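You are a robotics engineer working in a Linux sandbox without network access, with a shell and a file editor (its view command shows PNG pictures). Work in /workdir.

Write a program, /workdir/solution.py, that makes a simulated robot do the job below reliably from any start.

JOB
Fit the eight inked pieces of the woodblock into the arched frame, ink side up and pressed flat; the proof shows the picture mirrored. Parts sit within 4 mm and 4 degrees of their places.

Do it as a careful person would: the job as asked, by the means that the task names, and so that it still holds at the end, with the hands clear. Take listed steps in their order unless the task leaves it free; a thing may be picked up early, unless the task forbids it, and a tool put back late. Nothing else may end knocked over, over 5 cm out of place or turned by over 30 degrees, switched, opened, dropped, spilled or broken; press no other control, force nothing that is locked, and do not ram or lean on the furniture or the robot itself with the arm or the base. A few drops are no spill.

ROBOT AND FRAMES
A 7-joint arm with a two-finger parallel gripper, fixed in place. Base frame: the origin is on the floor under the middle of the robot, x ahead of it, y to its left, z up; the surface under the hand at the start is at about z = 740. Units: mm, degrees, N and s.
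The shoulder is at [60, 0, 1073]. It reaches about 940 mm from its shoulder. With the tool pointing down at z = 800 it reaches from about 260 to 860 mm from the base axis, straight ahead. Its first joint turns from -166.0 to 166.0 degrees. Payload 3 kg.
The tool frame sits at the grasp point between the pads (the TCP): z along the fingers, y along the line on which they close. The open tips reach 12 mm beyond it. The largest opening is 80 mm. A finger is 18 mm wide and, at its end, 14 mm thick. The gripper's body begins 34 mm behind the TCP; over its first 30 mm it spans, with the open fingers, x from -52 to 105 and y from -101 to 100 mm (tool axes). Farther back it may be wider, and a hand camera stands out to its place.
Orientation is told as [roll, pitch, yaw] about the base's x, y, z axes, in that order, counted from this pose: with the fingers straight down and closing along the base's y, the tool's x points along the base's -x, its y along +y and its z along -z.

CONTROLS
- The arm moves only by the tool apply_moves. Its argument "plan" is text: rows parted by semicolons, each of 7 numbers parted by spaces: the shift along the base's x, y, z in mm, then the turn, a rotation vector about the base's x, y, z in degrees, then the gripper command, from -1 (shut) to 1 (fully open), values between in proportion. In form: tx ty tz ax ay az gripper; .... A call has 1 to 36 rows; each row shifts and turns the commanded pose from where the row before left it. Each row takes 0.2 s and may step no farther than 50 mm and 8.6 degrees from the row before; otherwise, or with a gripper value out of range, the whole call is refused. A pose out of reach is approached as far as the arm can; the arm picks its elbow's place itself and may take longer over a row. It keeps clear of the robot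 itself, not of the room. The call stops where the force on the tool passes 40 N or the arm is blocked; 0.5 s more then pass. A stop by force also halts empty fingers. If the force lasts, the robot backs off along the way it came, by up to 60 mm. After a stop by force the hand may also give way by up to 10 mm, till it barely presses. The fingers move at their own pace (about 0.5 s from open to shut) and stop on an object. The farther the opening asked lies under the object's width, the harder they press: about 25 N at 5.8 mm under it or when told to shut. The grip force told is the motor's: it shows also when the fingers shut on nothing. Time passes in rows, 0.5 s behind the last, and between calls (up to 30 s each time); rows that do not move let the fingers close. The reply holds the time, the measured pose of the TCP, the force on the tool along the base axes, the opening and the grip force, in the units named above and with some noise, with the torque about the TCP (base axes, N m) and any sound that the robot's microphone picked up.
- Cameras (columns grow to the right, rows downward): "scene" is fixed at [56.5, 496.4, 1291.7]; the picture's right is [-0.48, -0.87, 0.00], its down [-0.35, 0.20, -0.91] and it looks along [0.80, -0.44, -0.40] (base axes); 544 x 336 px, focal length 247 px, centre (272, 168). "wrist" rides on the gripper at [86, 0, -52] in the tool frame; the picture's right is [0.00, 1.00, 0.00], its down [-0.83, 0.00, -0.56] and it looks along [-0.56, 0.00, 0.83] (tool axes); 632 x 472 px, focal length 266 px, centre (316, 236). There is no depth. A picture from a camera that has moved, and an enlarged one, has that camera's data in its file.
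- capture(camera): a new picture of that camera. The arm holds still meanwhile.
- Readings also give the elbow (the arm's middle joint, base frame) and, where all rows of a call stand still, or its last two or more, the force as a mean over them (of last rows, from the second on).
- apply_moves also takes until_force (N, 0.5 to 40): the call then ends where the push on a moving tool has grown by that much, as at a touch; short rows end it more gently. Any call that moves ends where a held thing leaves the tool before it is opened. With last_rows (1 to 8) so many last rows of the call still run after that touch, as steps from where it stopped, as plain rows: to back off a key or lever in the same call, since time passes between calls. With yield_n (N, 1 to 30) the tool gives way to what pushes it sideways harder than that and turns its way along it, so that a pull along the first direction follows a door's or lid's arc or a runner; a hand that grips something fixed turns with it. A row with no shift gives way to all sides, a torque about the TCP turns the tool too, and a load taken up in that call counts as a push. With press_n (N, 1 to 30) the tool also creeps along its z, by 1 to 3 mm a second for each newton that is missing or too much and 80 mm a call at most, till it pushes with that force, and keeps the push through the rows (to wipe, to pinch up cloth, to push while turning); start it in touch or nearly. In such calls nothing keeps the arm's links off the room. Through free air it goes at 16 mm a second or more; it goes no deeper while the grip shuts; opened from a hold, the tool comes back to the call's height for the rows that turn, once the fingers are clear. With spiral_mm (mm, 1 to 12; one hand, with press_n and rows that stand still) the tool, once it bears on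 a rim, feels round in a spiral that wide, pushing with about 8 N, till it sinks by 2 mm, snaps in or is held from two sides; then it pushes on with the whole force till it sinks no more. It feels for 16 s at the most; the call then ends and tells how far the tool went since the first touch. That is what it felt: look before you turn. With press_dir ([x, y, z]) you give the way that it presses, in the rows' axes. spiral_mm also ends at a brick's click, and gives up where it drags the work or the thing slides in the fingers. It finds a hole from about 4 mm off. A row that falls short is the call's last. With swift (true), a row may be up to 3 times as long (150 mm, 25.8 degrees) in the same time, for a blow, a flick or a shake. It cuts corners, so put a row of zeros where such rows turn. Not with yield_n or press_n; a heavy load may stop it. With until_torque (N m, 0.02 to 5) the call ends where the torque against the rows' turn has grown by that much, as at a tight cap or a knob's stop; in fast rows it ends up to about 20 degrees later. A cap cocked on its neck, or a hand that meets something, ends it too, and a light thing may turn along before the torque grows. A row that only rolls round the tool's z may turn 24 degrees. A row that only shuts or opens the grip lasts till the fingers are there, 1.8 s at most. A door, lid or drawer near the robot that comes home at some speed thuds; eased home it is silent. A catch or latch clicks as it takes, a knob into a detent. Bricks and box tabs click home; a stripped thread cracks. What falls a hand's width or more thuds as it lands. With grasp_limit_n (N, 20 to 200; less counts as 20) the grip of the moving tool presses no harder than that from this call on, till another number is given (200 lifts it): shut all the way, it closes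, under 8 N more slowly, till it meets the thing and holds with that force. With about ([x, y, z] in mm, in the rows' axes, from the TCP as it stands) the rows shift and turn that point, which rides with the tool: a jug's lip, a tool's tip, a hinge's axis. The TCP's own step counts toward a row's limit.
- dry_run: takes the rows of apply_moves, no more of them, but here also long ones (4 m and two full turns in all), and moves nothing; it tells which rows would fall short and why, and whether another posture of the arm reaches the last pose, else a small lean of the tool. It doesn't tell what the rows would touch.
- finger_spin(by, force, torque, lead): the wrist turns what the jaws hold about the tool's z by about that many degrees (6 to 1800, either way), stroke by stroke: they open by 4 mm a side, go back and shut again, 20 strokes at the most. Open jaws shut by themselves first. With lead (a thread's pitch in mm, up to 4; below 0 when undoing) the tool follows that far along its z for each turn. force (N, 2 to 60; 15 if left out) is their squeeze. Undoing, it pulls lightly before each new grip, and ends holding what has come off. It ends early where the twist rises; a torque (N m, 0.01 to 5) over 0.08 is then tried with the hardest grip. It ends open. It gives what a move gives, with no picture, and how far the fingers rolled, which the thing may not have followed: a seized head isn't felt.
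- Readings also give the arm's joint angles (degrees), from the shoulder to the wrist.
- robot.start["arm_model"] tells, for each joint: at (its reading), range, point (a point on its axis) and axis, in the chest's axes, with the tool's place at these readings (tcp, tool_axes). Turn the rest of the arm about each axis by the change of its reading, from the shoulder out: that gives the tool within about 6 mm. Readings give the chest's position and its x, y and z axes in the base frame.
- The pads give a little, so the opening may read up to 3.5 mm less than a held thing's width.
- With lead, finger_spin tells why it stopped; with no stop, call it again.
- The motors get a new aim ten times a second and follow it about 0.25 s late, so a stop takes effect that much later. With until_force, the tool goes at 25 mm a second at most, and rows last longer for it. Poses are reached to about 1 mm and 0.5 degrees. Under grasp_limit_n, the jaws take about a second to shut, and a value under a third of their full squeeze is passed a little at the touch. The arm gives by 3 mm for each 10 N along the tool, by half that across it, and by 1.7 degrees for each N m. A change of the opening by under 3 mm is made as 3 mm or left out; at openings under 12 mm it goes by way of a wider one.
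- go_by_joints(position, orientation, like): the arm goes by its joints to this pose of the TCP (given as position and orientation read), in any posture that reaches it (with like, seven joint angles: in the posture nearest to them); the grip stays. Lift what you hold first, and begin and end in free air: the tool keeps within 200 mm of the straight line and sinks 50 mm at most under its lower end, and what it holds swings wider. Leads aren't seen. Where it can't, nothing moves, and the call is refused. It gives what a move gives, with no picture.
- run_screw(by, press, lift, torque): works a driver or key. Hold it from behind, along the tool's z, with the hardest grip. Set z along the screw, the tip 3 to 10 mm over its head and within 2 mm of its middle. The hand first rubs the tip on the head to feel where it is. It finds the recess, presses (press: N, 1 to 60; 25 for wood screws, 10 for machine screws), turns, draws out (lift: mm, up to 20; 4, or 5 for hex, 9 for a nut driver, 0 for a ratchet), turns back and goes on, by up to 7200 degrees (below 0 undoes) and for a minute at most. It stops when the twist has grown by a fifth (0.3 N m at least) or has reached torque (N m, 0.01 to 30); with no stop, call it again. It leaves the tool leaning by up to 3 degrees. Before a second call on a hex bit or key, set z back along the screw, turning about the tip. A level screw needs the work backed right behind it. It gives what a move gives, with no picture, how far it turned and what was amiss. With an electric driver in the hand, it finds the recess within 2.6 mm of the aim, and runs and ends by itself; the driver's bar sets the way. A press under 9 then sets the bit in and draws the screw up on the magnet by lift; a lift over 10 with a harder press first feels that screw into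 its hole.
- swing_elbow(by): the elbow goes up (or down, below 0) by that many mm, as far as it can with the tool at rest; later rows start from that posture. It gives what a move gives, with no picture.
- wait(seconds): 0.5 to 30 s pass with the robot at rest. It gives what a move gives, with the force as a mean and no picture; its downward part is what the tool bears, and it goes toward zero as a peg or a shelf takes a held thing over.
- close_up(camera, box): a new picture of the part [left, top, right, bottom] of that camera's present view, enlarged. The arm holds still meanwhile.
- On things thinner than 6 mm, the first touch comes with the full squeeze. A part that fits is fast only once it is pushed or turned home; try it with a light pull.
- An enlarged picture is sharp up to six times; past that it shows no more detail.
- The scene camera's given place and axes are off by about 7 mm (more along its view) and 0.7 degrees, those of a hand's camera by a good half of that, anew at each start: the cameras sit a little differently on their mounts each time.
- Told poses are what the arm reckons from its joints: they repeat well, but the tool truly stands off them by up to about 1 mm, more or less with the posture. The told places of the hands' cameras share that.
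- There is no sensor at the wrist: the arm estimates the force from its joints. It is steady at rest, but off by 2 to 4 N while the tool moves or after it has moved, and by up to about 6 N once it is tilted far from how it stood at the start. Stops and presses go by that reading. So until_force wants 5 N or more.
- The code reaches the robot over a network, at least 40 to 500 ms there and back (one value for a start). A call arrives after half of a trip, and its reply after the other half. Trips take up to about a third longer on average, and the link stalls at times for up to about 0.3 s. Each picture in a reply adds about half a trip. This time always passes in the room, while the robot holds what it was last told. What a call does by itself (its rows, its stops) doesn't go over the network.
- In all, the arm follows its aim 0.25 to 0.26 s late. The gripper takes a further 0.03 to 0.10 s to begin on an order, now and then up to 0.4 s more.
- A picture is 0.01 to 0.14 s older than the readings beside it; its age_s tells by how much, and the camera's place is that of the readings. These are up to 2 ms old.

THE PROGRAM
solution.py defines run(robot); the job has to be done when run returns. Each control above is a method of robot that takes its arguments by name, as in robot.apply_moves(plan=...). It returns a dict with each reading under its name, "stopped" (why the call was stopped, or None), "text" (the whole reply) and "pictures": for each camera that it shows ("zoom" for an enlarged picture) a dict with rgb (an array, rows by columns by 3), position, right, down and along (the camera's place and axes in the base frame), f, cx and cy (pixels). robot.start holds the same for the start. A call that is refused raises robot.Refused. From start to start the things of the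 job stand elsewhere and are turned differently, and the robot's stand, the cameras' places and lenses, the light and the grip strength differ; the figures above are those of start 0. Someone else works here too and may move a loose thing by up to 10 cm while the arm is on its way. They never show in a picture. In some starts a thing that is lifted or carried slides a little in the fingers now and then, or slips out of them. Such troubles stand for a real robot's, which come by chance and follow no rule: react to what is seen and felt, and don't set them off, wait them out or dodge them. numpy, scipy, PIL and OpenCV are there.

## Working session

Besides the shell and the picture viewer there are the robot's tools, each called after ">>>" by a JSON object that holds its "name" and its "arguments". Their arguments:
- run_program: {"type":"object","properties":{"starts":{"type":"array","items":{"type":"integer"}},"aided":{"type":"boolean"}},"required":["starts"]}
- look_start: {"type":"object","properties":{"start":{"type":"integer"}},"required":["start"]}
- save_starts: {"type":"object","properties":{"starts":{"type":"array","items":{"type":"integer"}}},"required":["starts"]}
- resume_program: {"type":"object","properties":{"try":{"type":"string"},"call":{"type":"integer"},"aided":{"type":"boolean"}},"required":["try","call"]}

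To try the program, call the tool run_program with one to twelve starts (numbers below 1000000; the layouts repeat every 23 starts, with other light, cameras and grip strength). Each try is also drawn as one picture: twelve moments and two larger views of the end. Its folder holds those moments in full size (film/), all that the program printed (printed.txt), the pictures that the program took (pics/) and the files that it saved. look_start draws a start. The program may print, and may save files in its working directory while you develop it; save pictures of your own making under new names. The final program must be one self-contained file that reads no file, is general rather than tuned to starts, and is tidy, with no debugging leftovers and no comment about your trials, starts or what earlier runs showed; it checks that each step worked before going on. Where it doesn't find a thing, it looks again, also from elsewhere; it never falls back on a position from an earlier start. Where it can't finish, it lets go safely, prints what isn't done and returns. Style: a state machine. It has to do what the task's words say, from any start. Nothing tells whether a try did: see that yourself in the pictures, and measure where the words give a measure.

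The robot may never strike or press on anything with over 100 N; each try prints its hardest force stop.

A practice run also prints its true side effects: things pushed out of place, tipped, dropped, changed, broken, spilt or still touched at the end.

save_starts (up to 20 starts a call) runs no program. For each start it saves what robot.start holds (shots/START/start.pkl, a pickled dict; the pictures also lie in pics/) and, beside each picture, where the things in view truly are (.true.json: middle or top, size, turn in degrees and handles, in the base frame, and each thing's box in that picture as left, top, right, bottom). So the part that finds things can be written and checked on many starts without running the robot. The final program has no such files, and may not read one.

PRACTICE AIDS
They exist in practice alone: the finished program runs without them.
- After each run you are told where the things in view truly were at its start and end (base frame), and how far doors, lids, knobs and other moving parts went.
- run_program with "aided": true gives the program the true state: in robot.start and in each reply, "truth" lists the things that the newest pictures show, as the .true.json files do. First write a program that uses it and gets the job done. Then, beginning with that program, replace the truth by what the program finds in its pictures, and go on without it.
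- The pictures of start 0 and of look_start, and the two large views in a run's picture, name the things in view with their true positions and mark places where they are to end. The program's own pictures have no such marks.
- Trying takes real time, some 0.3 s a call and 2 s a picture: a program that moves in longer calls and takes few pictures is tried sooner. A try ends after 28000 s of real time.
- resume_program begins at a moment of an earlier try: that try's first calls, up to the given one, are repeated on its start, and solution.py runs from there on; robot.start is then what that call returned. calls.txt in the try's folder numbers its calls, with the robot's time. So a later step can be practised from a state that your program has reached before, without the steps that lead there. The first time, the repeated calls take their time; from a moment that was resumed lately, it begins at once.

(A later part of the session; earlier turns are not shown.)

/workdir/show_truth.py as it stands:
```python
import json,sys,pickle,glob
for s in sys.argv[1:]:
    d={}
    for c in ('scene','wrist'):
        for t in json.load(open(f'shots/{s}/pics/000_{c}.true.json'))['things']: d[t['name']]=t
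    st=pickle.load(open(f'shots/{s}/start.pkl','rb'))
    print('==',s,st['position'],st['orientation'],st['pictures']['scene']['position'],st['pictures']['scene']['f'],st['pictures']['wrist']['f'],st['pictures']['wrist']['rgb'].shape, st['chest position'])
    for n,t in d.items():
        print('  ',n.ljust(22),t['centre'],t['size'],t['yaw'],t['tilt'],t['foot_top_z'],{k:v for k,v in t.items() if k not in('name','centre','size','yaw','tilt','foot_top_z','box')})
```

```bash
cd /workdir; python3 show_truth.py 12 13 14 15 16 17 18 19 20 21 22 | sed 's/\.0//g; s/ {}//' ; python3 -c "
import cv2,numpy as np
for c,n in (('scene',3),('wrist',3)):
    ims=[cv2.imread(f'shots/{s}/pics/000_{c}.png') for s in list(range(12,23))+[0]]
    cv2.imwrite(f'v/{c}_all2.png',np.vstack([np.hstack(ims[i:i+n]) for i in range(0,12,n)]))
import pickle
from scipy.spatial.transform import Rotation as R
for s in range(23):
    st=pickle.load(open(f'shots/{s}/start.pkl','rb'))
    w=st['pictures']['wrist']
    Rt=R.from_euler('xyz',st['orientation'],degrees=True).as_matrix()@np.diag([-1,1,-1])
    print(s,np.round(Rt.T@(w['position']-st['position']),1),np.round(Rt.T@w['along'],3),np.round(Rt.T@w['right'],3),w['f'],w['cx'],w['cy'])
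"
```

```text
== 12 [485.1, 7.1, 1036.6] [0, 0, 0] [  57.8 -499.5 1292.8] 180.2 265.9 (472, 632, 3) [-0, 0.1, 1073]
   arched block frame     [568, 50, 762] [236, 178, 20] -90 0 [752, 772]
   street piece           [497, 305, 763] [199, 28, 22] 88 0 [752, 774]
   gabled house piece     [587, 334, 763] [47, 75, 22] -176 0 [752, 774]
   stepped house piece    [580, -210, 763] [45, 79, 22] 127 0 [752, 774]
   low house piece        [587, 217, 763] [51, 59, 22] -108 0 [752, 774]
   tree piece             [427, -45, 751] [53, 72, 22] 95 0 [740, 762]
   sun piece              [489, -303, 763] [55, 55, 22] 175 0 [752, 774]
   day sky piece          [727, 289, 763] [119, 64, 22] 29 0 [752, 774]
   evening sky piece      [758, 7, 763] [79, 58, 22] 38 0 [752, 774]
   inking board           [625, 50, 746] [760, 310, 12] -90 0 [740, 752]
== 13 [316.4, -368.1, 1074.4] [0, 0, 0] [ 404.5 -646.4 1449.3] 211.2 265.9 (472, 632, 3) [-0, 0, 1073]
   arched block frame     [568, -100, 762] [236, 178, 20] -90 0 [752, 772]
   street piece           [497, 155, 763] [199, 28, 22] 88 0 [752, 774]
   gabled house piece     [584, 292, 760] [47, 75, 22] 161 13 [740, 781]
   stepped house piece    [773, -338, 763] [45, 79, 22] -140 0 [752, 774]
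   low house piece        [583, 95, 763] [51, 59, 22] -78 0 [752, 774]
   tree piece             [421, -120, 751] [53, 72, 22] 8 0 [740, 762]
   sun piece              [507, -486, 761] [55, 55, 22] -161 26 [736, 787]
   day sky piece          [691, 150, 763] [119, 64, 22] 82 0 [752, 774]
   evening sky piece      [728, -73, 763] [79, 58, 22] -37 0 [752, 774]
== 14 [394.2, -132.9, 1078.7] [0, 0, -0.1] [ 401.6  495.4 1448. ] 202.7 265.9 (472, 632, 3) [-0, 0.1, 1073.1]
   arched block frame     [618, 0, 762] [236, 178, 20] -90 0 [752, 772]
   street piece           [547, 255, 763] [199, 28, 22] 88 0 [752, 774]
   gabled house piece     [627, 315, 763] [47, 75, 22] -172 0 [752, 774]
   stepped house piece    [490, -288, 751] [45, 79, 22] -177 0 [740, 762]
   low house piece        [633, 195, 763] [51, 59, 22] -78 0 [752, 774]
   tree piece             [509, -196, 761] [53, 72, 22] -99 15 [740, 781]
   sun piece              [641, -375, 763] [55, 55, 22] -69 0 [752, 774]
   day sky piece          [768, 241, 763] [119, 64, 22] -125 0 [752, 774]
   evening sky piece      [792, -195, 763] [79, 58, 22] 123 0 [752, 774]
== 15 [389.9, -313.2, 1081] [0.1, 0, 0] [  54.3  494.8 1290.3] 216.9 265.9 (472, 632, 3) [0.1, -0.1, 1073.1]
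   arched block frame     [622, 14, 762] [236, 178, 20] -90 0 [752, 772]
   street piece           [451, 276, 751] [199, 28, 22] 57 0 [740, 762]
   gabled house piece     [685, 388, 763] [47, 75, 22] 23 0 [752, 774]
   stepped house piece    [753, -286, 763] [45, 79, 22] 148 0 [752, 774]
   low house piece        [776, 65, 763] [51, 59, 22] -110 0 [752, 774]
   tree piece             [519, -173, 761] [53, 72, 22] 180 26 [739, 783]
   sun piece              [629, -350, 763] [55, 55, 22] 91 0 [752, 774]
   day sky piece          [763, 235, 763] [119, 64, 22] -45 0 [752, 774]
   evening sky piece      [800, -134, 763] [79, 58, 22] -57 0 [752, 774]
== 16 [440.4, 270.5, 1054.7] [-0.1, 0, 0.1] [ 225.7 -645.9 1450.9] 209.8 265.9 (472, 632, 3) [-0.1, -0.1, 1073]
   arched block frame     [510, 434, 762] [236, 178, 20] -45 0 [752, 772]
   street piece           [205, 539, 759] [199, 28, 22] 53 5 [740, 779]
   gabled house piece     [238, 684, 763] [47, 75, 22] -49 0 [752, 774]
   stepped house piece    [834, 358, 763] [45, 79, 22] -76 0 [752, 774]
   low house piece        [538, 642, 763] [51, 59, 22] 129 0 [752, 774]
   tree piece             [501, 211, 751] [53, 72, 22] 121 0 [740, 762]
   sun piece              [695, 127, 763] [55, 55, 22] -163 0 [752, 774]
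   day sky piece          [419, 697, 763] [119, 64, 22] 127 0 [752, 774]
   evening sky piece      [664, 566, 763] [79, 58, 22] 38 0 [752, 774]
   inking board           [550, 475, 746] [760, 310, 12] -45 0 [740, 752]
== 17 [485.2, 126.6, 1022.1] [0, -0.1, 0] [  55.9 -647.7 1449.9] 232.4 265.9 (472, 632, 3) [0.1, 0, 1073]
   arched block frame     [627, 144, 762] [236, 178, 20] -89 0 [752, 772]
   street piece           [567, 477, 763] [199, 28, 22] 87 0 [752, 774]
   gabled house piece     [649, 536, 759] [47, 75, 22] -83 22 [739, 780]
   stepped house piece    [607, -241, 762] [45, 79, 22] 9 16 [740, 784]
   low house piece        [674, 344, 763] [51, 59, 22] 145 0 [752, 774]
   tree piece             [452, -51, 751] [53, 72, 22] 48 0 [740, 762]
   sun piece              [746, -266, 751] [55, 55, 22] 74 0 [740, 762]
   day sky piece          [792, 392, 763] [119, 64, 22] 169 0 [752, 774]
   evening sky piece      [812, 175, 763] [79, 58, 22] -113 0 [752, 774]
   inking board           [684, 145, 746] [760, 310, 12] -89 0 [740, 752]
== 18 [428.2, 228, 1094.1] [-0.1, 0, -0.1] [ 223.5 -495.4 1449.3] 237.7 265.9 (472, 632, 3) [0, 0.2, 1073.1]
   arched block frame     [618, -100, 762] [236, 178, 20] -90 0 [752, 772]
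   street piece           [547, 155, 763] [199, 28, 22] 88 0 [752, 774]
   gabled house piece     [471, 197, 751] [47, 75, 22] -40 0 [740, 762]
   stepped house piece    [791, -462, 763] [45, 79, 22] 15 0 [752, 774]
   low house piece        [660, 90, 763] [51, 59, 22] -107 0 [752, 774]
   tree piece             [479, -335, 751] [53, 72, 22] 9 0 [740, 762]
   sun piece              [698, -429, 763] [55, 55, 22] 83 0 [752, 774]
   day sky piece          [782, 131, 763] [119, 64, 22] -10 0 [752, 774]
   evening sky piece      [775, -19, 763] [79, 58, 22] 48 0 [752, 774]
== 19 [467.3, 130.9, 996.9] [0, 0, 0] [ 226.5 -498.7 1290.3] 180.2 265.9 (472, 632, 3) [-0.1, 0.2, 1073.1]
   arched block frame     [622, -83, 762] [236, 178, 20] -5 0 [752, 772]
   street piece           [538, 300, 763] [199, 28, 22] -105 0 [752, 774]
   gabled house piece     [709, 326, 763] [47, 75, 22] -7 0 [752, 774]
   stepped house piece    [790, -386, 763] [45, 79, 22] 170 0 [752, 774]
   low house piece        [810, 64, 763] [51, 59, 22] -160 0 [752, 774]
   tree piece             [465, -289, 751] [53, 72, 22] -179 0 [740, 762]
   sun piece              [691, -360, 763] [55, 55, 22] 60 0 [752, 774]
   day sky piece          [751, 173, 763] [119, 64, 22] -30 0 [752, 774]
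   evening sky piece      [829, -206, 763] [79, 58, 22] 130 0 [752, 774]
   inking board           [675, -50, 746] [760, 310, 12] -90 0 [740, 752]
== 20 [458.7, -165.3, 1056.5] [0, 0, 0] [  57.7 -647.4 1294.2] 180.2 265.9 (472, 632, 3) [0.1, -0.1, 1073]
   arched block frame     [568, 200, 762] [236, 178, 20] -90 0 [752, 772]
   street piece           [473, 531, 763] [199, 28, 22] 66 0 [752, 774]
   gabled house piece     [581, 463, 763] [47, 75, 22] 18 0 [752, 774]
   stepped house piece    [591, -92, 763] [45, 79, 22] 100 0 [752, 774]
   low house piece        [754, 204, 763] [51, 59, 22] -2 0 [752, 774]
   tree piece             [417, 283, 751] [53, 72, 22] 35 0 [740, 762]
   sun piece              [437, -88, 751] [55, 55, 22] -44 0 [740, 762]
   day sky piece          [713, 426, 763] [119, 64, 22] -126 0 [752, 774]
   evening sky piece      [787, 106, 761] [79, 58, 22] -43 19 [735, 787]
== 21 [282.3, 372.6, 1020.9] [0, 0, -0.1] [ 403.3 -645.2 1449.2] 231.6 265.9 (472, 632, 3) [-0, -0.2, 1072.9]
   arched block frame     [503, 448, 762] [236, 178, 20] -46 0 [752, 772]
   street piece           [215, 647, 763] [199, 28, 22] -2 0 [752, 774]
   gabled house piece     [304, 767, 763] [47, 75, 22] -31 0 [752, 774]
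   stepped house piece    [620, 130, 757] [45, 79, 22] -66 10 [740, 775]
   low house piece        [556, 619, 763] [51, 59, 22] -74 0 [752, 774]
   tree piece             [458, 258, 751] [53, 72, 22] 109 0 [740, 762]
   sun piece              [776, 137, 751] [55, 55, 22] 101 0 [740, 762]
   day sky piece          [407, 691, 763] [119, 64, 22] -118 0 [752, 774]
   evening sky piece      [709, 503, 763] [79, 58, 22] -43 0 [752, 774]
   inking board           [545, 487, 746] [760, 310, 12] -46 0 [740, 752]
== 22 [394.4, 282.1, 1007.3] [0, 0, 0] [ 224.1 -493.9 1291.5] 207.1 265.9 (472, 632, 3) [-0.2, -0.2, 1073]
   arched block frame     [575, 66, 762] [236, 178, 20] -89 0 [752, 772]
   street piece           [477, 379, 763] [199, 28, 22] -112 0 [752, 774]
   gabled house piece     [572, 414, 763] [47, 75, 22] -180 0 [752, 774]
   stepped house piece    [717, -259, 763] [45, 79, 22] -68 0 [752, 774]
   low house piece        [704, 147, 763] [51, 59, 22] -8 0 [752, 774]
   tree piece             [407, 30, 751] [53, 72, 22] 31 0 [740, 762]
   sun piece              [661, -346, 751] [55, 55, 22] 32 0 [740, 762]
   day sky piece          [711, 293, 763] [119, 64, 22] -67 0 [752, 774]
   evening sky piece      [608, -162, 763] [79, 58, 22] 24 0 [752, 774]
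   inking board           [632, 67, 746] [760, 310, 12] -89 0 [740, 752]
0 [ 86.7  -0.5 -50.7] [-0.562  0.     0.827] [-0.  1. -0.] 265.9 316.0 236.0
1 [ 86.9   0.5 -50.1] [-0.562  0.001  0.827] [ 0.002  1.    -0.   ] 265.9 316.0 236.0
2 [ 86.4   0.6 -50.6] [-0.56   0.001  0.828] [ 0.     1.    -0.001] 265.9 316.0 236.0
3 [ 87.1   0.4 -50.7] [-0.561  0.001  0.828] [ 0.     1.    -0.001] 265.9 316.0 236.0
4 [ 85.7   0.2 -50.2] [-0.563 -0.001  0.826] [-0.001  1.     0.   ] 265.9 316.0 236.0
5 [ 87.3  -0.1 -50.5] [-0.564 -0.001  0.826] [0.    1.    0.001] 265.9 316.0 236.0
6 [ 86.2  -1.  -50.1] [-0.562 -0.     0.827] [0. 1. 0.] 265.9 316.0 236.0
7 [ 86.9  -0.1 -50.5] [-0.562 -0.001  0.827] [-0.001  1.     0.001] 265.9 316.0 236.0
8 [ 87.1  -0.8 -50.1] [-0.562 -0.001  0.827] [-0.001  1.    -0.   ] 265.9 316.0 236.0
9 [ 86.1  -0.7 -50.7] [-0.56   0.003  0.828] [ 0.003  1.    -0.001] 265.9 316.0 236.0
10 [ 85.9  -0.5 -50.5] [-0.562 -0.     0.827] [-0.  1.  0.] 265.9 316.0 236.0
11 [ 87.3   0.4 -49.8] [-0.563 -0.     0.826] [-0.001  1.    -0.   ] 265.9 316.0 236.0
12 [ 85.9  -0.6 -50.5] [-0.562  0.     0.827] [0.001 1.    0.   ] 265.9 316.0 236.0
13 [ 87.2  -0.3 -50. ] [-0.562  0.001  0.827] [-0.     1.    -0.001] 265.9 316.0 236.0
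14 [ 86.   -0.9 -49.9] [-0.562  0.001  0.827] [0.001 1.    0.   ] 265.9 316.0 236.0
15 [ 87.1   0.6 -49.8] [-0.563 -0.     0.826] [0.    1.    0.001] 265.9 316.0 236.0
16 [ 85.7  -0.5 -50. ] [-0.562  0.001  0.827] [-0.     1.    -0.002] 265.9 316.0 236.0
17 [ 85.7   0.1 -50. ] [-0.562  0.     0.827] [-0.  1. -0.] 265.9 316.0 236.0
18 [ 85.4  -0.2 -50.2] [-0.562  0.001  0.827] [ 0.  1. -0.] 265.9 316.0 236.0
19 [ 86.   -0.6 -50.2] [-0.561  0.001  0.828] [0.002 1.    0.   ] 265.9 316.0 236.0
20 [ 86.6  -0.5 -50.4] [-0.561  0.001  0.828] [ 0.001  1.    -0.001] 265.9 316.0 236.0
21 [ 86.8  -1.2 -50.2] [-0.562  0.001  0.827] [ 0.002  1.    -0.001] 265.9 316.0 236.0
22 [ 86.6   0.  -49.7] [-0.562 -0.001  0.828] [0.001 1.    0.001] 265.9 316.0 236.0
```

View /workdir/v/scene_all2.png

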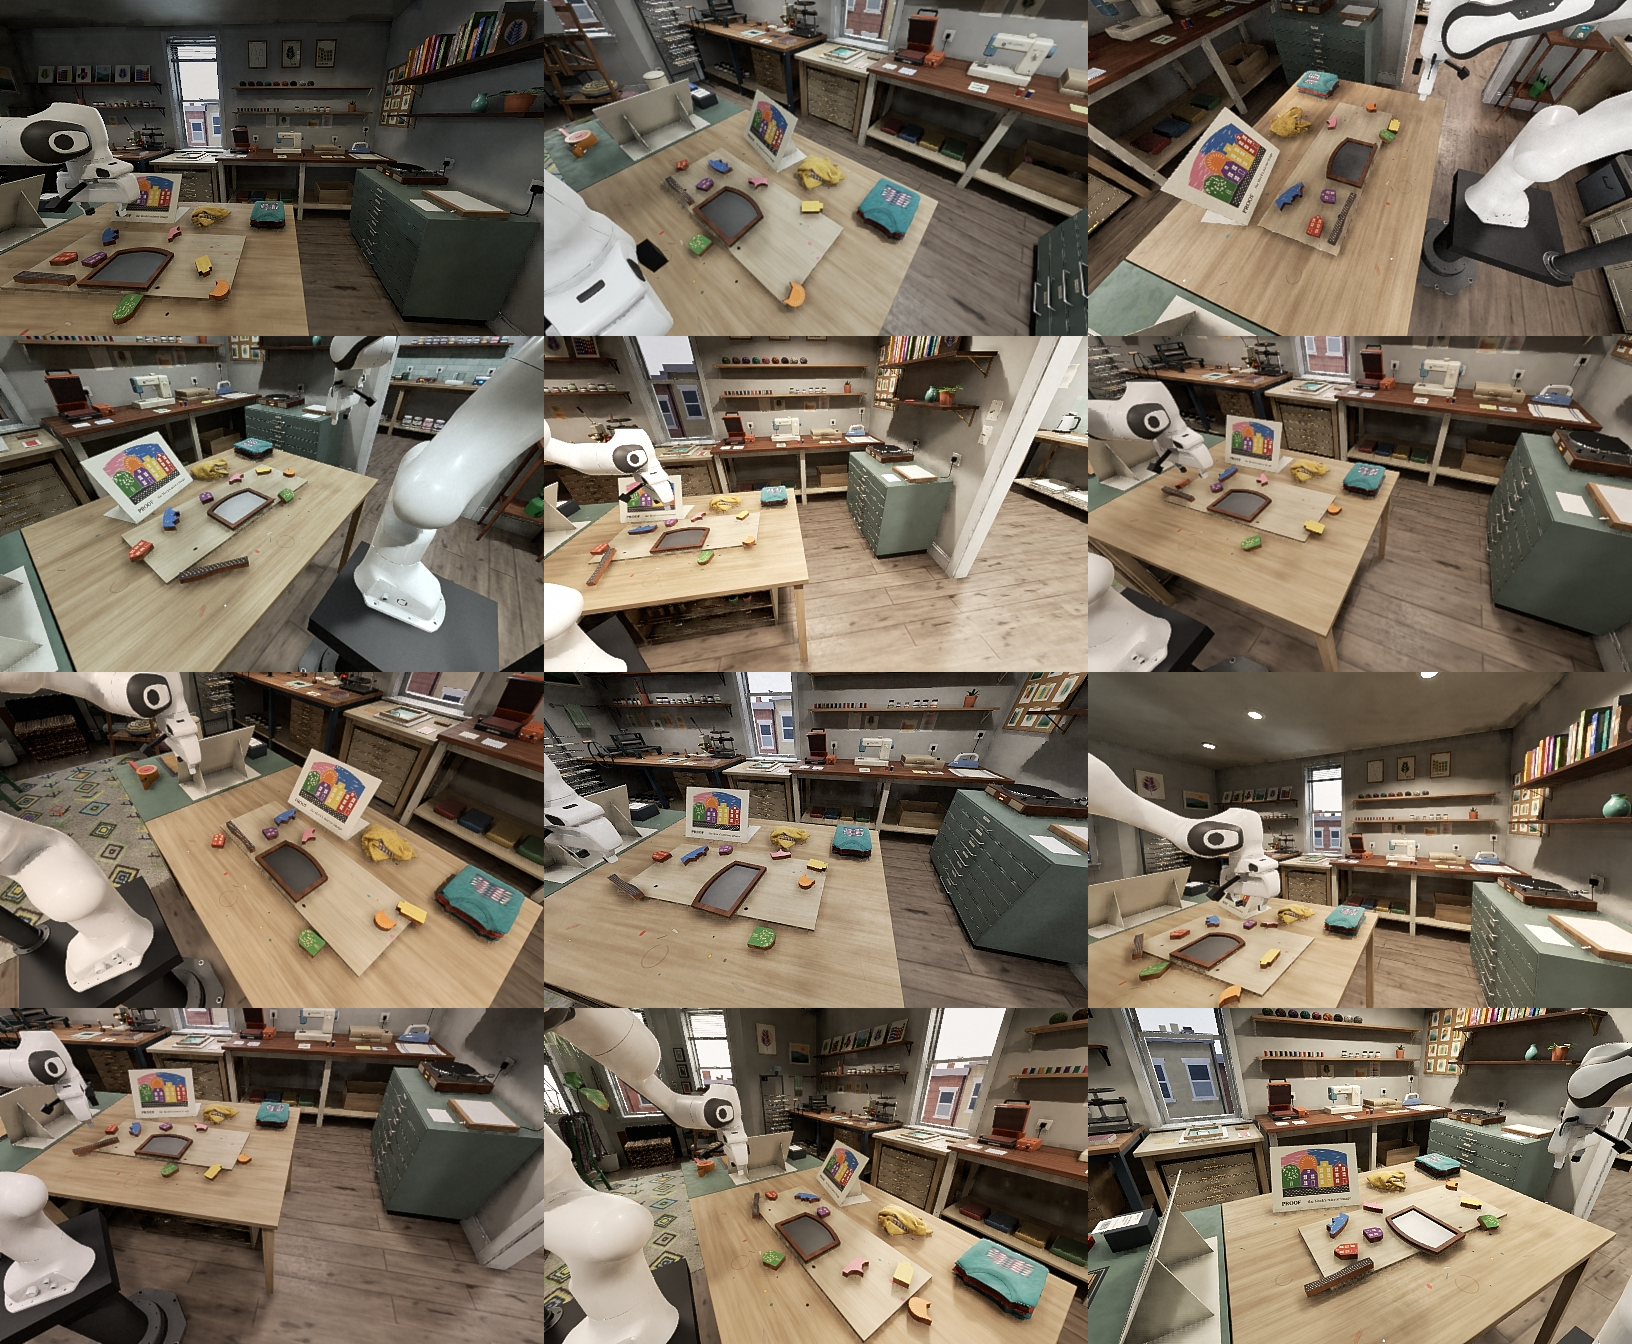

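```bash
cd /workdir; cat > base.py <<'E'
import numpy as np, pickle, time
from scipy.spatial.transform import Rotation as Rot
R0=np.diag([-1.,1.,-1.])
def rot_of(o): return Rot.from_euler('xyz',o,degrees=True).as_matrix()@R0
def rpy(r,p,y): return rot_of([r,p,y])
class Arm:
    def __init__(s,robot):
        s.r=robot; s.last=robot.start; s.p=np.array(s.last['position'],float); s.R=rot_of(s.last['orientation']); s.g=1.; s.log=[]
    def note(s,rep):
        s.last=rep; return rep
    def go(s,p,R=None,g=None,step=40,astep=8,hold=0,**kw):
        R=s.R if R is None else R
        if g is not None: s.g=g
        p0=np.array(s.last['position'],float); Ra=rot_of(s.last['orientation'])
        d=np.array(p,float)-p0; rv=Rot.from_matrix(R@Ra.T).as_rotvec(degrees=True)
        n=int(max(1,np.ceil(np.linalg.norm(d)/step),np.ceil(np.linalg.norm(rv)/astep)))
        rows=[list(d/n)+list(rv/n)+[s.g]]*n+[[0]*6+[s.g]]*hold
        for i in range(0,len(rows),36):
            rep=s.r.apply_moves(plan='; '.join(' '.join('%.3f'%v for v in r) for r in rows[i:i+36]),**kw)
            s.note(rep)
        s.p=np.array(p,float); s.R=R
        return rep
    def snap(s,tag,box=None,cam='wrist'):
        rep=s.r.capture(camera=cam) if box is None else s.r.close_up(camera=cam,box=box)
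        s.log.append((tag,box,rep)); return rep
    def save(s): pickle.dump(s.log,open('log.pkl','wb'))
E
cat base.py > solution.py; cat >> solution.py <<'E'
def run(robot):
    a=Arm(robot)
    print([m for m in dir(robot) if not m.startswith('_')])
    T={t['name']:t for t in robot.start['truth']}
    print(T)
    t0=time.time()
    rep=a.go([560,50,1000],rpy(0,34,0)); print(time.time()-t0,rep['text'],list(rep.keys()),list(rep.get('pictures',{}).keys()))
    t0=time.time()
    rep=a.snap('over'); print(time.time()-t0,rep['text'],list(rep.keys()))
    t0=time.time()
    rep=a.snap('overz',[158,118,474,354]); print(time.time()-t0,rep['text'],{k:(v.shape if k=='rgb' else v) for k,v in rep['pictures']['zoom'].items()})
    rep=a.snap('overz',[200,150,400,250]); print({k:(v.shape if k=='rgb' else v) for k,v in rep['pictures']['zoom'].items()})
    rep=a.snap('overz',[0,0,632,472]); print({k:(v.shape if k=='rgb' else v) for k,v in rep['pictures']['zoom'].items()})
    rep=a.go([700,200,950],rpy(0,-20,0)); print(rep['text'])
    rep=a.snap('proof')
    rep=a.snap('proofz',[158,118,474,354])
    rep=a.snap('scenez',[100,100,400,300],'scene'); print({k:(v.shape if k=='rgb' else v) for k,v in rep['pictures']['zoom'].items()})
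    print(robot.dry_run(plan='100 0 0 0 0 0 1; 200 0 0 0 0 0 1'))
    a.save()
E
```

```text
(no output)
```

>>> {"name": "run_program", "arguments": {"starts": [12], "aided": true}}

```text
start 12: the program ran to its end; ended at 8 s after 10 calls; force stops 0; side effects: none; picture: runs/004_start12/film.png
truly, at the start (base frame, mm): arched block frame middle [568.0, 50.0, 762.0], turned -90.0 degrees; street piece middle [497.0, 305.0, 763.0], turned 88.0 degrees; gabled house piece middle [587.0, 334.0, 763.0], turned -176.0 degrees; stepped house piece middle [580.0, -210.0, 763.0], turned 127.0 degrees; low house piece middle [587.0, 217.0, 763.0], turned -108.0 degrees; tree piece middle [427.0, -45.0, 751.0], turned 95.0 degrees; sun piece middle [489.0, -303.0, 763.0], turned 175.0 degrees; day sky piece middle [727.0, 289.0, 763.0], turned 29.0 degrees; evening sky piece middle [758.0, 7.0, 763.0], turned 38.0 degrees; inking board middle [625.0, 50.0, 746.0], turned -90.0 degrees
truly, at the end (base frame, mm): arched block frame middle [568.0, 50.0, 762.0], turned -90.0 degrees; street piece middle [497.0, 305.0, 763.0], turned 88.0 degrees; gabled house piece middle [587.0, 334.0, 763.0], turned -176.0 degrees; stepped house piece middle [580.0, -210.0, 763.0], turned 127.0 degrees; low house piece middle [587.0, 217.0, 763.0], turned -108.0 degrees; tree piece middle [427.0, -45.0, 751.0], turned 95.0 degrees; sun piece middle [489.0, -303.0, 763.0], turned 175.0 degrees; day sky piece middle [727.0, 289.0, 763.0], turned 29.0 degrees; evening sky piece middle [758.0, 7.0, 763.0], turned 38.0 degrees; inking board middle [625.0, 50.0, 746.0], turned -90.0 degrees; woodcut proof middle [961.0, 256.0, 860.0], turned -91.0 degrees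; yellow t-shirt middle [948.0, -80.0, 762.0], its own corners (two of the hem, then the upper outer ends) [[999.0, -57.0, 743.0], [944.0, -86.0, 742.0], [916.0, -18.0, 741.0], [992.0, -195.0, 741.0]], the middle of its top edge [903.0, -115.0, 742.0], 22% lying open
99.5, 1292.8]), 'right': array([ 0.0607, -0.9982,  0.    ]), 'down': array([-0.2661, -0.0162, -0.9638]), 'along': array([ 0.962 ,  0.0585, -0.2666]), 'f': 302.7, 'cx': 309.0, 'cy': 114.2, 'age_s': 0.077, 'rgb': (336, 544, 3)}
{'stopped': None, 'text': 'would fall short: row 2 (row 2: the arm is stretched; short by 94.0 mm and 0.0 degrees; no clear posture reaches the last pose from here)', 'would fall short': 'row 2 (row 2: the arm is stretched; short by 94.0 mm and 0.0 degrees; no clear posture reaches the last pose from here)', 'truth': [{'name': 'arched block frame', 'centre': [568.0, 50.0, 762.0], 'size': [236.0, 178.0, 20.0], 'yaw': -90.0, 'tilt': 0, 'foot_top_z': [752.0, 772.0]}, {'name': 'street piece', 'centre': [497.0, 305.0, 763.0], 'size': [199.0, 28.0, 22.0], 'yaw': 88.0, 'tilt': 0, 'foot_top_z': [752.0, 774.0]}, {'name': 'gabled house piece', 'centre': [587.0, 334.0, 763.0], 'size': [47.0, 75.0, 22.0], 'yaw': -176.0, 'tilt': 0, 'foot_top_z': [752.0, 774.0]}, {'name': 'stepped house piece', 'centre': [580.0, -210.0, 763.0], 'size': [45.0, 79.0, 22.0], 'yaw': 127.0, 'tilt': 0, 'foot_top_z': [752.0, 774.0]}, {'name': 'low house piece', 'centre': [587.0, 217.0, 763.0], 'size': [51.0, 59.0, 22.0], 'yaw': -108.0, 'tilt': 0, 'foot_top_z': [752.0, 774.0]}, {'name': 'tree piece', 'centre': [427.0, -45.0, 751.0], 'size': [53.0, 72.0, 22.0], 'yaw': 95.0, 'tilt': 0, 'foot_top_z': [740.0, 762.0]}, {'name': 'sun piece', 'centre': [489.0, -303.0, 763.0], 'size': [55.0, 55.0, 22.0], 'yaw': 175.0, 'tilt': 0, 'foot_top_z':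 [752.0, 774.0]}, {'name': 'day sky piece', 'centre': [727.0, 289.0, 763.0], 'size': [119.0, 64.0, 22.0], 'yaw': 29.0, 'tilt': 0, 'foot_top_z': [752.0, 774.0]}, {'name': 'evening sky piece', 'centre': [758.0, 7.0, 763.0], 'size': [79.0, 58.0, 22.0], 'yaw': 38.0, 'tilt': 0, 'foot_top_z': [752.0, 774.0]}, {'name': 'inking board', 'centre': [625.0, 50.0, 746.0], 'size': [760.0, 310.0, 12.0], 'yaw': -90.0, 'tilt': 0, 'foot_top_z': [740.0, 752.0]}, {'name': 'woodcut proof', 'centre': [961.0, 256.0, 860.0], 'size': [360.0, 178.0, 239.0], 'yaw': -91.0, 'tilt': 0, 'foot_top_z': [740.0, 979.0]}, {'name': 'yellow t-shirt', 'centre': [948.0, -80.0, 762.0], 'corners': [[945.0, 15.0, 757.0], [842.0, -111.0, 750.0], [1004.0, -196.0, 745.0], [1059.0, -62.0, 755.0]], 'top_z': 805.0, 'own_corners': [[999.0, -57.0, 743.0], [944.0, -86.0, 742.0], [916.0, -18.0, 741.0], [992.0, -195.0, 741.0]], 'lies_open': 0.22, 'neck': [903.0, -115.0, 742.0]}], 'pictures': {}}
```

```bash
cd /workdir; ls -R runs/004_start12; cat runs/004_start12/calls.txt; cut -c1-900 runs/004_start12/printed.txt | head -90
```

```text
runs/004_start12:
calls.txt
film
film.png
log.pkl
pics
printed.txt
solution.py

runs/004_start12/film:
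00_0s.png
01_0s.png
02_0s.png
03_6s.png
04_6s.png
05_6s.png
06_6s.png
07_6s.png
08_6s.png
09_8s.png
10_8s.png
11_8s.png

runs/004_start12/pics:
000_scene.json
000_scene.png
000_wrist.json
000_wrist.png
002_wrist.json
002_wrist.png
003_zoom.json
003_zoom.png
004_zoom.json
004_zoom.png
005_zoom.json
005_zoom.png
008_wrist.json
008_wrist.png
009_zoom.json
009_zoom.png
010_zoom.json
010_zoom.png
1 1.7 s apply_moves
2 2.1 s capture
3 2.7 s close_up
4 3.2 s close_up
5 3.7 s close_up
6 6.2 s apply_moves
7 6.5 s capture
8 7.1 s close_up
9 7.6 s close_up
10 8.1 s dry_run
['Refused', 'start']
{'arched block frame': {'name': 'arched block frame', 'centre': [568.0, 50.0, 762.0], 'size': [236.0, 178.0, 20.0], 'yaw': -90.0, 'tilt': 0, 'foot_top_z': [752.0, 772.0]}, 'street piece': {'name': 'street piece', 'centre': [497.0, 305.0, 763.0], 'size': [199.0, 28.0, 22.0], 'yaw': 88.0, 'tilt': 0, 'foot_top_z': [752.0, 774.0]}, 'gabled house piece': {'name': 'gabled house piece', 'centre': [587.0, 334.0, 763.0], 'size': [47.0, 75.0, 22.0], 'yaw': -176.0, 'tilt': 0, 'foot_top_z': [752.0, 774.0]}, 'stepped house piece': {'name': 'stepped house piece', 'centre': [580.0, -210.0, 763.0], 'size': [45.0, 79.0, 22.0], 'yaw': 127.0, 'tilt': 0, 'foot_top_z': [752.0, 774.0]}, 'low house piece': {'name': 'low house piece', 'centre': [587.0, 217.0, 763.0], 'size': [51.0, 59.0, 22.0], 'yaw': -108.0, 'tilt': 0, 'foot_top_z': [752.0, 774.0]}, 'tree piece': {'name': 'tree piece', 'centre': [427.0, -45.0,
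1.086148977279663 time_s: 1.7
position: [559.5, 50.0, 1000.0]
orientation: [0.0, 33.9, 0.1]
contact_force: [0.8, -0.4, 2.1]
ft_torque: [0.01, -0.03, -0.27]
gripper_width: 80.0
grasp_force: 0.0
joint angles: [2.0, 17.4, 2.9, 104.0, 1.9, 92.5, 4.5]
elbow: [233.1, 9.9, 1350.0]
joints allow a turn about the tool's z of: [120.0, -220.0]
chest position: [-0.1, 0.1, 1073.0]
chest axes: [[1.0, 0.0, 0.0], [0.0, 1.0, 0.0], [0.0, 0.0, 1.0]] ['stopped', 'text', 'time_s', 'position', 'orientation', 'contact_force', 'ft_torque', 'gripper_width', 'grasp_force', 'joint angles', 'elbow', "joints allow a turn about the tool's z of", 'chest position', 'chest axes', 'truth', 'pictures'] []
1.3391013145446777 taken ['stopped', 'text', 'taken', 'truth', 'pictures']
1.195953369140625 2.00 times; it has an f, cx and cy of its own {'position': array([ 516.9,   48.9, 1089.2]), 'right': array([-1.3e-03,  1.0e+00,  9.0e-04]), 'down': array([1.    , 0.0013, 0.0061]), 'along': array([ 6.1e-03,  9.0e-04, -1.0e+00]), 'f': 531.8, 'cx': 316.0, 'cy': 236.0, 'age_s': 0.054, 'rgb': (472, 632, 3)}
{'position': array([ 516.9,   48.9, 1089.2]), 'right': array([-1.3e-03,  1.0e+00,  8.0e-04]), 'down': array([1.    , 0.0013, 0.0061]), 'along': array([ 6.1e-03,  8.0e-04, -1.0e+00]), 'f': 840.2, 'cx': 366.6, 'cy': 349.8, 'age_s': 0.028, 'rgb': (472, 632, 3)}
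{'position': array([ 516.9,   48.9, 1089.2]), 'right': array([-1.3e-03,  1.0e+00,  8.0e-04]), 'down': array([1.    , 0.0013, 0.0061]), 'along': array([ 6.1e-03,  8.0e-04, -1.0e+00]), 'f': 265.9, 'cx': 316.0, 'cy': 236.0, 'age_s': 0.025, 'rgb': (472, 632, 3)}
time_s: 6.2
position: [701.2, 199.9, 950.8]
orientation: [0.0, -19.7, -0.2]
contact_force: [0.1, -0.7, 1.0]
ft_torque: [-0.04, -0.17, 0.03]
gripper_width: 80.0
grasp_force: 0.0
joint angles: [16.1, 22.0, 1.5, 113.4, -14.6, 26.5, 29.6]
elbow: [247.0, 56.0, 1335.1]
joints allow a turn about the tool's z of: [130.0, -260.0]
chest position: [-0.0, -0.0, 1073.0]
chest axes: [[1.0, 0.0001, 0.0], [-0.0001, 1.0, 0.0001], [0.0, -0.0001, 1.0]]
{'position': array([  57.8, -499.5, 1292.8]), 'right': array([ 0.0607, -0.9982,  0.    ]), 'down': array([-0.2661, -0.0162, -0.9638]), 'along': array([ 0.962 ,  0.0585, -0.2666]), 'f': 302.7, 'cx': 309.0, 'cy': 114.2, 'age_s': 0.077, 'rgb': (336, 544, 3)}
{'stopped': None, 'text': 'would fall short: row 2 (row 2: the arm is stretched; short by 94.0 mm and 0.0 degrees; no clear posture reaches the last pose from here)', 'would fall short': 'row 2 (row 2: the arm is stretched; short by 94.0 mm and 0.0 degrees; no clear posture reaches the last pose from here)', 'truth': [{'name': 'arched block frame', 'centre': [568.0, 50.0, 762.0], 'size': [236.0, 178.0, 20.0], 'yaw': -90.0, 'tilt': 0, 'foot_top_z': [752.0, 772.0]}, {'name': 'street piece', 'centre': [497.0, 305.0, 763.0], 'size': [199.0, 28.0, 22.0], 'yaw': 88.0, 'tilt': 0, 'foot_top_z': [752.0, 774.0]}, {'name': 'gabled house piece', 'centre': [587.0, 334.0, 763.0], 'size': [47.0, 75.0, 22.0], 'yaw': -176.0, 'tilt': 0, 'foot_top_z': [752.0, 774.0]}, {'name': 'stepped house piece', 'centre': [580.0, -210.0, 763.0], 'size': [45.0, 79.0, 22.0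], 'yaw': 127.0, 'tilt': 0, 'foot_top_z': [752.0,
```

View /workdir/runs/004_start12/film.png

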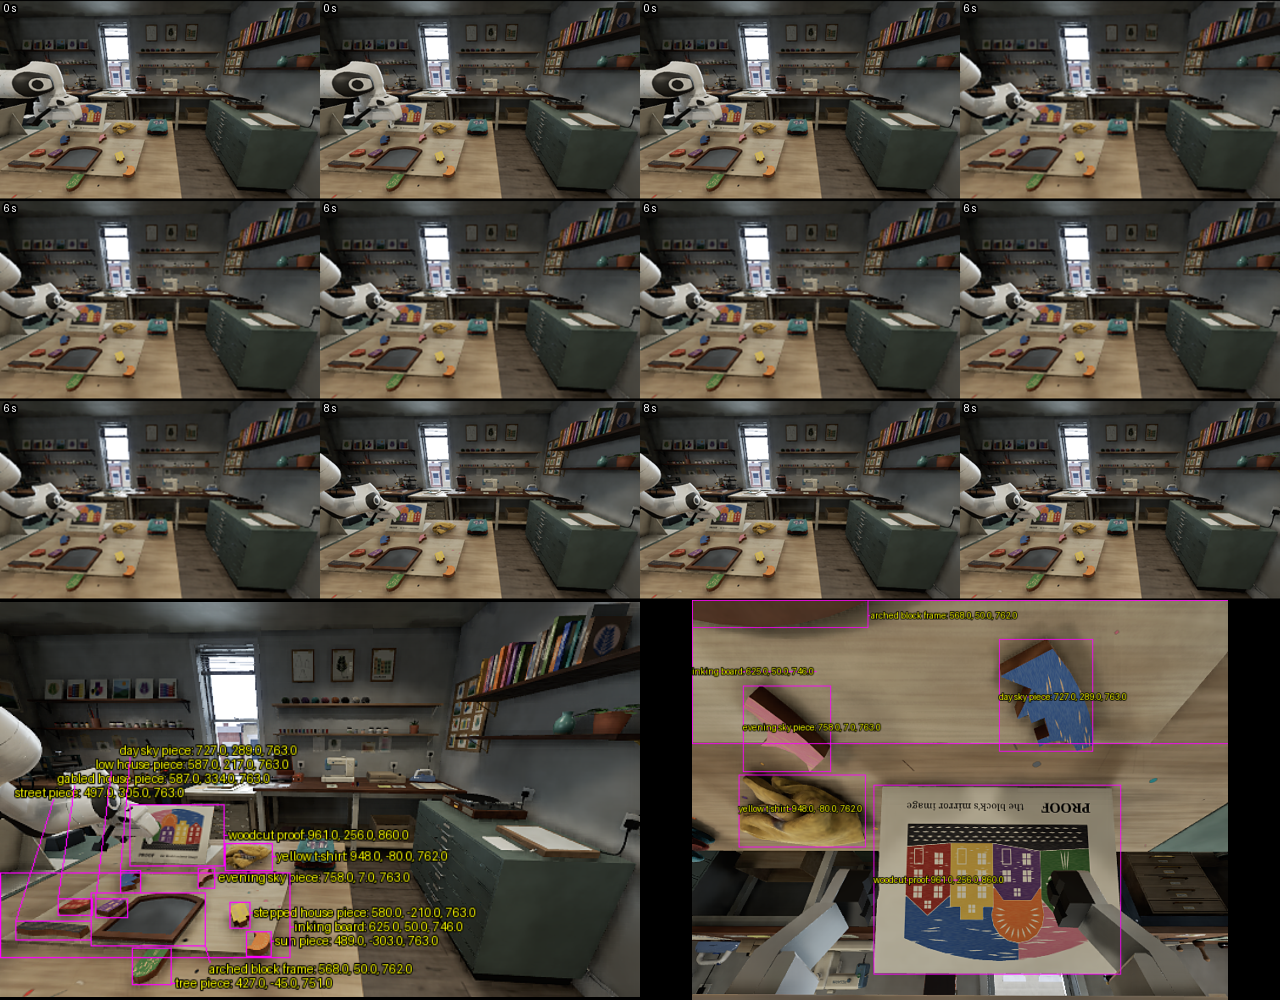

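View /workdir/runs/004_start12/pics/002_wrist.png

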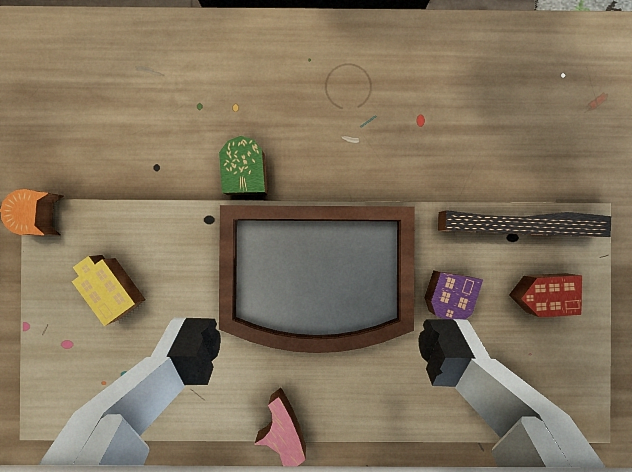

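View /workdir/runs/004_start12/pics/004_zoom.png

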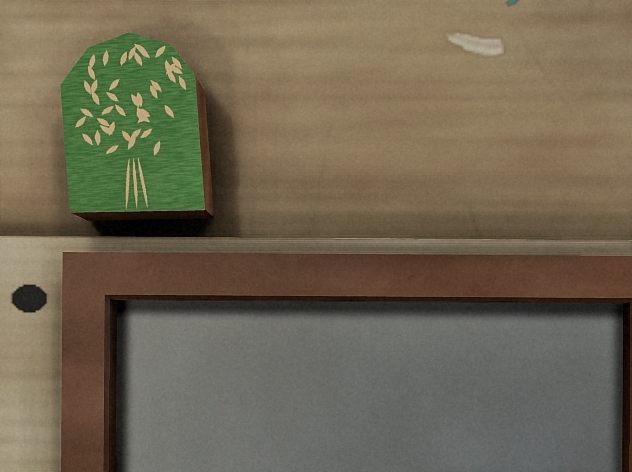

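View /workdir/runs/004_start12/pics/009_zoom.png

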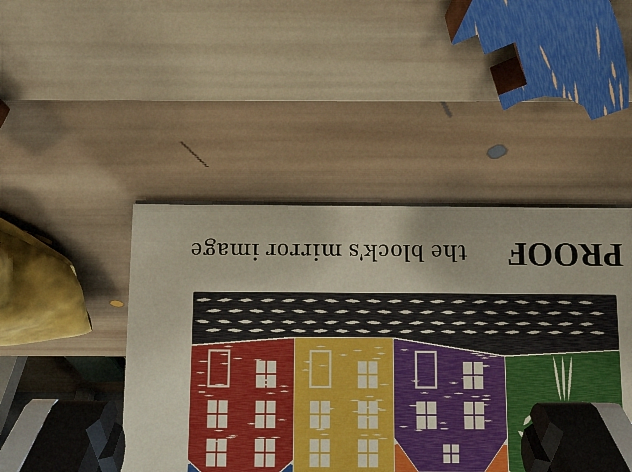

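```bash
cd /workdir; cat base.py > solution.py; cat >> solution.py <<'E'
MOUNT=np.array([86.,0,-51])
def box(z,c=(316,236)):
    return [c[0]-316/z,c[1]-236/z,c[0]+316/z,c[1]+236/z]
def run(robot):
    a=Arm(robot)
    rep=a.go([560,50,1000],rpy(0,34,0)); rep=a.snap('over')
    T={t['name']:t for t in robot.start['truth']+rep['truth']}
    def view(tag,target,dist,yaw,pitch=34,zooms=(2,)):
        R=rpy(0,pitch,yaw); al=R@np.array([-.562,0,.827])
        p=np.array(target)-al*dist-R@MOUNT
        r=a.go(p,R,hold=2)
        a.log.append((tag+'_pose',None,r))
        for z in zooms:
            a.snap(tag,[int(round(v)) for v in box(z)])
    f=T['arched block frame']
    for yaw in (0,-60,60):
        view('frame',[f['centre'][0],f['centre'][1],772],200,yaw,zooms=(1.5,))
    for yaw in (90,0,-90):
        view('frame',[f['centre'][0],f['centre'][1],772],200,yaw,0,zooms=(1.5,))
    for n in ['low house piece','gabled house piece','street piece','day sky piece','evening sky piece','stepped house piece','sun piece','tree piece']:
        t=T[n]; c=[t['centre'][0],t['centre'][1],t['foot_top_z'][1]]
        z=160*472/266/(max(t['size'][:2])*1.25)
        view(n,c,160,0,zooms=(max(z,1.25),))
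        if n.startswith('street'):
            for dy in (-60,0,60): view(n,[c[0],c[1]+dy,c[2]],160,0,zooms=(3,))
        view(n,c,160,0,0,zooms=(max(z,1.25),))
    a.go([600,200,950],rpy(0,0,0))
    view('proof',[961,256,880],300,0,-30,zooms=(1,2.0))
    view('proof',[961,256,940],300,0,-35,zooms=(1,))
    for b in ([158,60,395,237],[237,60,474,237],[158,150,395,327],[237,150,474,327]):
        a.snap('proof',b)
    a.save()
E
```

```text
(no output)
```

>>> {"name": "run_program", "arguments": {"starts": [12], "aided": true}}

```text
start 12: the program ran to its end; ended at 89 s after 62 calls; force stops 0; side effects: none; picture: runs/005_start12/film.png
truly, at the start (base frame, mm): arched block frame middle [568.0, 50.0, 762.0], turned -90.0 degrees; street piece middle [497.0, 305.0, 763.0], turned 88.0 degrees; gabled house piece middle [587.0, 334.0, 763.0], turned -176.0 degrees; stepped house piece middle [580.0, -210.0, 763.0], turned 127.0 degrees; low house piece middle [587.0, 217.0, 763.0], turned -108.0 degrees; tree piece middle [427.0, -45.0, 751.0], turned 95.0 degrees; sun piece middle [489.0, -303.0, 763.0], turned 175.0 degrees; day sky piece middle [727.0, 289.0, 763.0], turned 29.0 degrees; evening sky piece middle [758.0, 7.0, 763.0], turned 38.0 degrees; inking board middle [625.0, 50.0, 746.0], turned -90.0 degrees
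truly, at the end (base frame, mm): arched block frame middle [568.0, 50.0, 762.0], turned -90.0 degrees; street piece middle [497.0, 305.0, 763.0], turned 88.0 degrees; gabled house piece middle [587.0, 334.0, 763.0], turned -176.0 degrees; stepped house piece middle [580.0, -210.0, 763.0], turned 127.0 degrees; low house piece middle [587.0, 217.0, 763.0], turned -108.0 degrees; tree piece middle [427.0, -45.0, 751.0], turned 95.0 degrees; sun piece middle [489.0, -303.0, 763.0], turned 175.0 degrees; day sky piece middle [727.0, 289.0, 763.0], turned 29.0 degrees; evening sky piece middle [758.0, 7.0, 763.0], turned 38.0 degrees; woodcut proof middle [961.0, 256.0, 860.0], turned -91.0 degrees; inking board middle [625.0, 50.0, 746.0], turned -90.0 degrees
```

```bash
cd /workdir; cat > t1.py <<'E'
from base import *
import cv2
log=pickle.load(open('runs/005_start12/log.pkl','rb'))
ims=[]
for tag,box,rep in log:
    if tag.endswith('_pose'): pose=rep; continue
    pic=list(rep['pictures'].values())[0]
    if tag!='over':
        R=rot_of(pose['orientation']); 
        print(tag,box,np.round(R.T@(pic['position']-pose['position']),2),np.round(R.T@pic['along'],4),np.round(R.T@pic['right'],4),pic['f'],pic['cx'],pic['cy'],pose['stopped'])
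    ims.append((tag,pic['rgb'][:,:,::-1]))
def sheet(l,n,name):
    l=list(l)
    while len(l)%n: l.append(np.zeros_like(l[0]))
    cv2.imwrite(name,np.vstack([np.hstack(l[i:i+n]) for i in range(0,len(l),n)]))
sheet([i for t,i in ims if t=='frame'],3,'v/frame.png')
sheet([i for t,i in ims if t=='proof'],3,'v/proof.png')
P=[i for t,i in ims if t.endswith('piece')]
sheet(P[:9],3,'v/p1.png');sheet(P[9:],3,'v/p2.png')
E
python3 t1.py
```

```text
frame [105, 79, 527, 393] [ 85.03  -0.76 -50.96] [-5.625e-01 -1.000e-04  8.268e-01] [1.e-03 1.e+00 9.e-04] 398.2 316.0 236.0 None
frame [105, 79, 527, 393] [ 84.99   0.15 -50.79] [-5.619e-01 -2.000e-04  8.272e-01] [1.e-03 1.e+00 9.e-04] 398.2 316.0 236.0 None
frame [105, 79, 527, 393] [ 85.8   -0.56 -50.6 ] [-5.624e-01  4.000e-04  8.268e-01] [ 3.000e-04  9.999e-01 -4.000e-04] 398.2 316.0 236.0 None
frame [105, 79, 527, 393] [ 86.99  -0.31 -50.55] [-5.617e-01  6.000e-04  8.273e-01] [ 8.e-04  1.e+00 -0.e+00] 398.2 316.0 236.0 None
frame [105, 79, 527, 393] [ 86.02  -1.1  -50.4 ] [-5.619e-01  7.000e-04  8.273e-01] [1.4e-03 1.0e+00 1.0e-04] 398.2 316.0 236.0 None
frame [105, 79, 527, 393] [ 85.89   0.4  -50.35] [-0.5625  0.0013  0.8268] [ 1.5e-03  1.0e+00 -6.0e-04] 398.2 316.0 236.0 None
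low house piece [234, 175, 398, 297] [ 85.34  -0.54 -50.88] [-5.632e-01  4.000e-04  8.264e-01] [-6.e-04  1.e+00 -8.e-04] 1024.7 316.0 236.0 None
low house piece [234, 175, 398, 297] [ 85.91  -0.67 -50.35] [-5.627e-01 -3.000e-04  8.267e-01] [2.e-04 1.e+00 6.e-04] 1024.7 316.0 236.0 None
gabled house piece [212, 158, 420, 314] [ 85.11  -0.79 -51.09] [-5.628e-01  8.000e-04  8.266e-01] [ 7.e-04  1.e+00 -4.e-04] 804.5 316.0 236.0 None
gabled house piece [212, 158, 420, 314] [ 85.88  -0.65 -50.5 ] [-0.5627  0.0013  0.8267] [ 1.1e-03  1.0e+00 -8.0e-04] 804.5 316.0 236.0 None
street piece [63, 47, 569, 425] [ 85.22  -0.6  -50.89] [-5.623e-01  5.000e-04  8.270e-01] [ 6.e-04  1.e+00 -0.e+00] 332.0 316.0 236.0 None
street piece [211, 157, 421, 315] [ 85.34  -0.53 -50.65] [-5.628e-01  1.000e-04  8.266e-01] [4.e-04 1.e+00 2.e-04] 794.3 316.0 236.0 None
street piece [211, 157, 421, 315] [ 85.39  -0.61 -51.05] [-0.5629  0.0009  0.8266] [ 1.e-04  1.e+00 -9.e-04] 794.3 316.0 236.0 None
street piece [211, 157, 421, 315] [ 85.12  -0.58 -50.9 ] [-0.5621  0.0011  0.8271] [ 0.      1.     -0.0012] 794.3 316.0 236.0 None
street piece [63, 47, 569, 425] [ 85.99  -0.4  -50.55] [-5.628e-01  5.000e-04  8.266e-01] [-0.e+00  1.e+00 -6.e-04] 332.0 316.0 236.0 None
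day sky piece [150, 112, 482, 360] [ 85.23  -0.24 -50.26] [-5.622e-01 -7.000e-04  8.270e-01] [5.0e-04 1.0e+00 1.1e-03] 506.1 316.0 236.0 None
day sky piece [150, 112, 482, 360] [ 85.76  -0.32 -50.25] [-5.628e-01  4.000e-04  8.266e-01] [ 5.e-04  1.e+00 -1.e-04] 506.1 316.0 236.0 None
evening sky piece [206, 154, 426, 318] [ 85.73  -0.12 -50.86] [-5.624e-01  5.000e-04  8.269e-01] [ 2.e-04  1.e+00 -3.e-04] 763.8 316.0 236.0 None
evening sky piece [206, 154, 426, 318] [ 85.81  -0.51 -50.25] [-0.5615  0.0009  0.8275] [ 1.4e-03  1.0e+00 -2.0e-04] 763.8 316.0 236.0 None
stepped house piece [206, 154, 426, 318] [ 85.2   -0.54 -51.07] [-5.630e-01  5.000e-04  8.264e-01] [1.5e-03 1.0e+00 4.0e-04] 763.8 316.0 236.0 None
stepped house piece [206, 154, 426, 318] [ 85.72  -0.41 -50.3 ] [-0.5614  0.0015  0.8276] [ 9.0e-04  1.0e+00 -1.2e-03] 763.8 316.0 236.0 None
sun piece [239, 179, 393, 293] [ 84.98  -0.52 -50.52] [-5.631e-01 -8.000e-04  8.264e-01] [1.e-04 1.e+00 1.e-03] 1091.2 316.0 236.0 None
sun piece [239, 179, 393, 293] [ 85.99  -0.4  -50.65] [-0.5619  0.0014  0.8273] [ 9.e-04  1.e+00 -1.e-03] 1091.2 316.0 236.0 None
tree piece [216, 161, 416, 311] [ 85.27  -0.47 -50.98] [-0.5634  0.0011  0.8263] [ 1.2e-03  1.0e+00 -5.0e-04] 836.7 316.0 236.0 None
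tree piece [216, 161, 416, 311] [ 85.79  -0.76 -50.65] [-5.616e-01  2.000e-04  8.273e-01] [ 1.e-04  1.e+00 -3.e-04] 836.7 316.0 236.0 None
proof [0, 0, 632, 472] [ 86.8   -0.51 -50.26] [-0.563   0.0015  0.8265] [ 2.0e-04  1.0e+00 -1.5e-03] 265.9 316.0 236.0 None
proof [158, 118, 474, 354] [ 86.8   -0.51 -50.26] [-0.5629  0.0015  0.8265] [ 2.0e-04  1.0e+00 -1.7e-03] 531.8 316.0 236.0 None
proof [0, 0, 632, 472] [ 86.99  -0.54 -50.44] [-5.622e-01 -1.000e-04  8.270e-01] [2.e-04 1.e+00 3.e-04] 265.9 316.0 236.0 None
proof [158, 60, 395, 237] [ 86.99  -0.54 -50.44] [-5.622e-01 -1.000e-04  8.270e-01] [2.e-04 1.e+00 3.e-04] 709.0 421.3 469.3 None
proof [237, 60, 474, 237] [ 86.99  -0.54 -50.44] [-5.622e-01 -1.000e-04  8.270e-01] [2.e-04 1.e+00 3.e-04] 709.0 210.7 469.3 None
proof [158, 150, 395, 327] [ 86.99  -0.54 -50.44] [-5.622e-01 -1.000e-04  8.270e-01] [2.e-04 1.e+00 3.e-04] 709.0 421.3 229.3 None
proof [237, 150, 474, 327] [ 86.99  -0.54 -50.44] [-5.622e-01 -1.000e-04  8.270e-01] [2.e-04 1.e+00 3.e-04] 709.0 210.7 229.3 None
```

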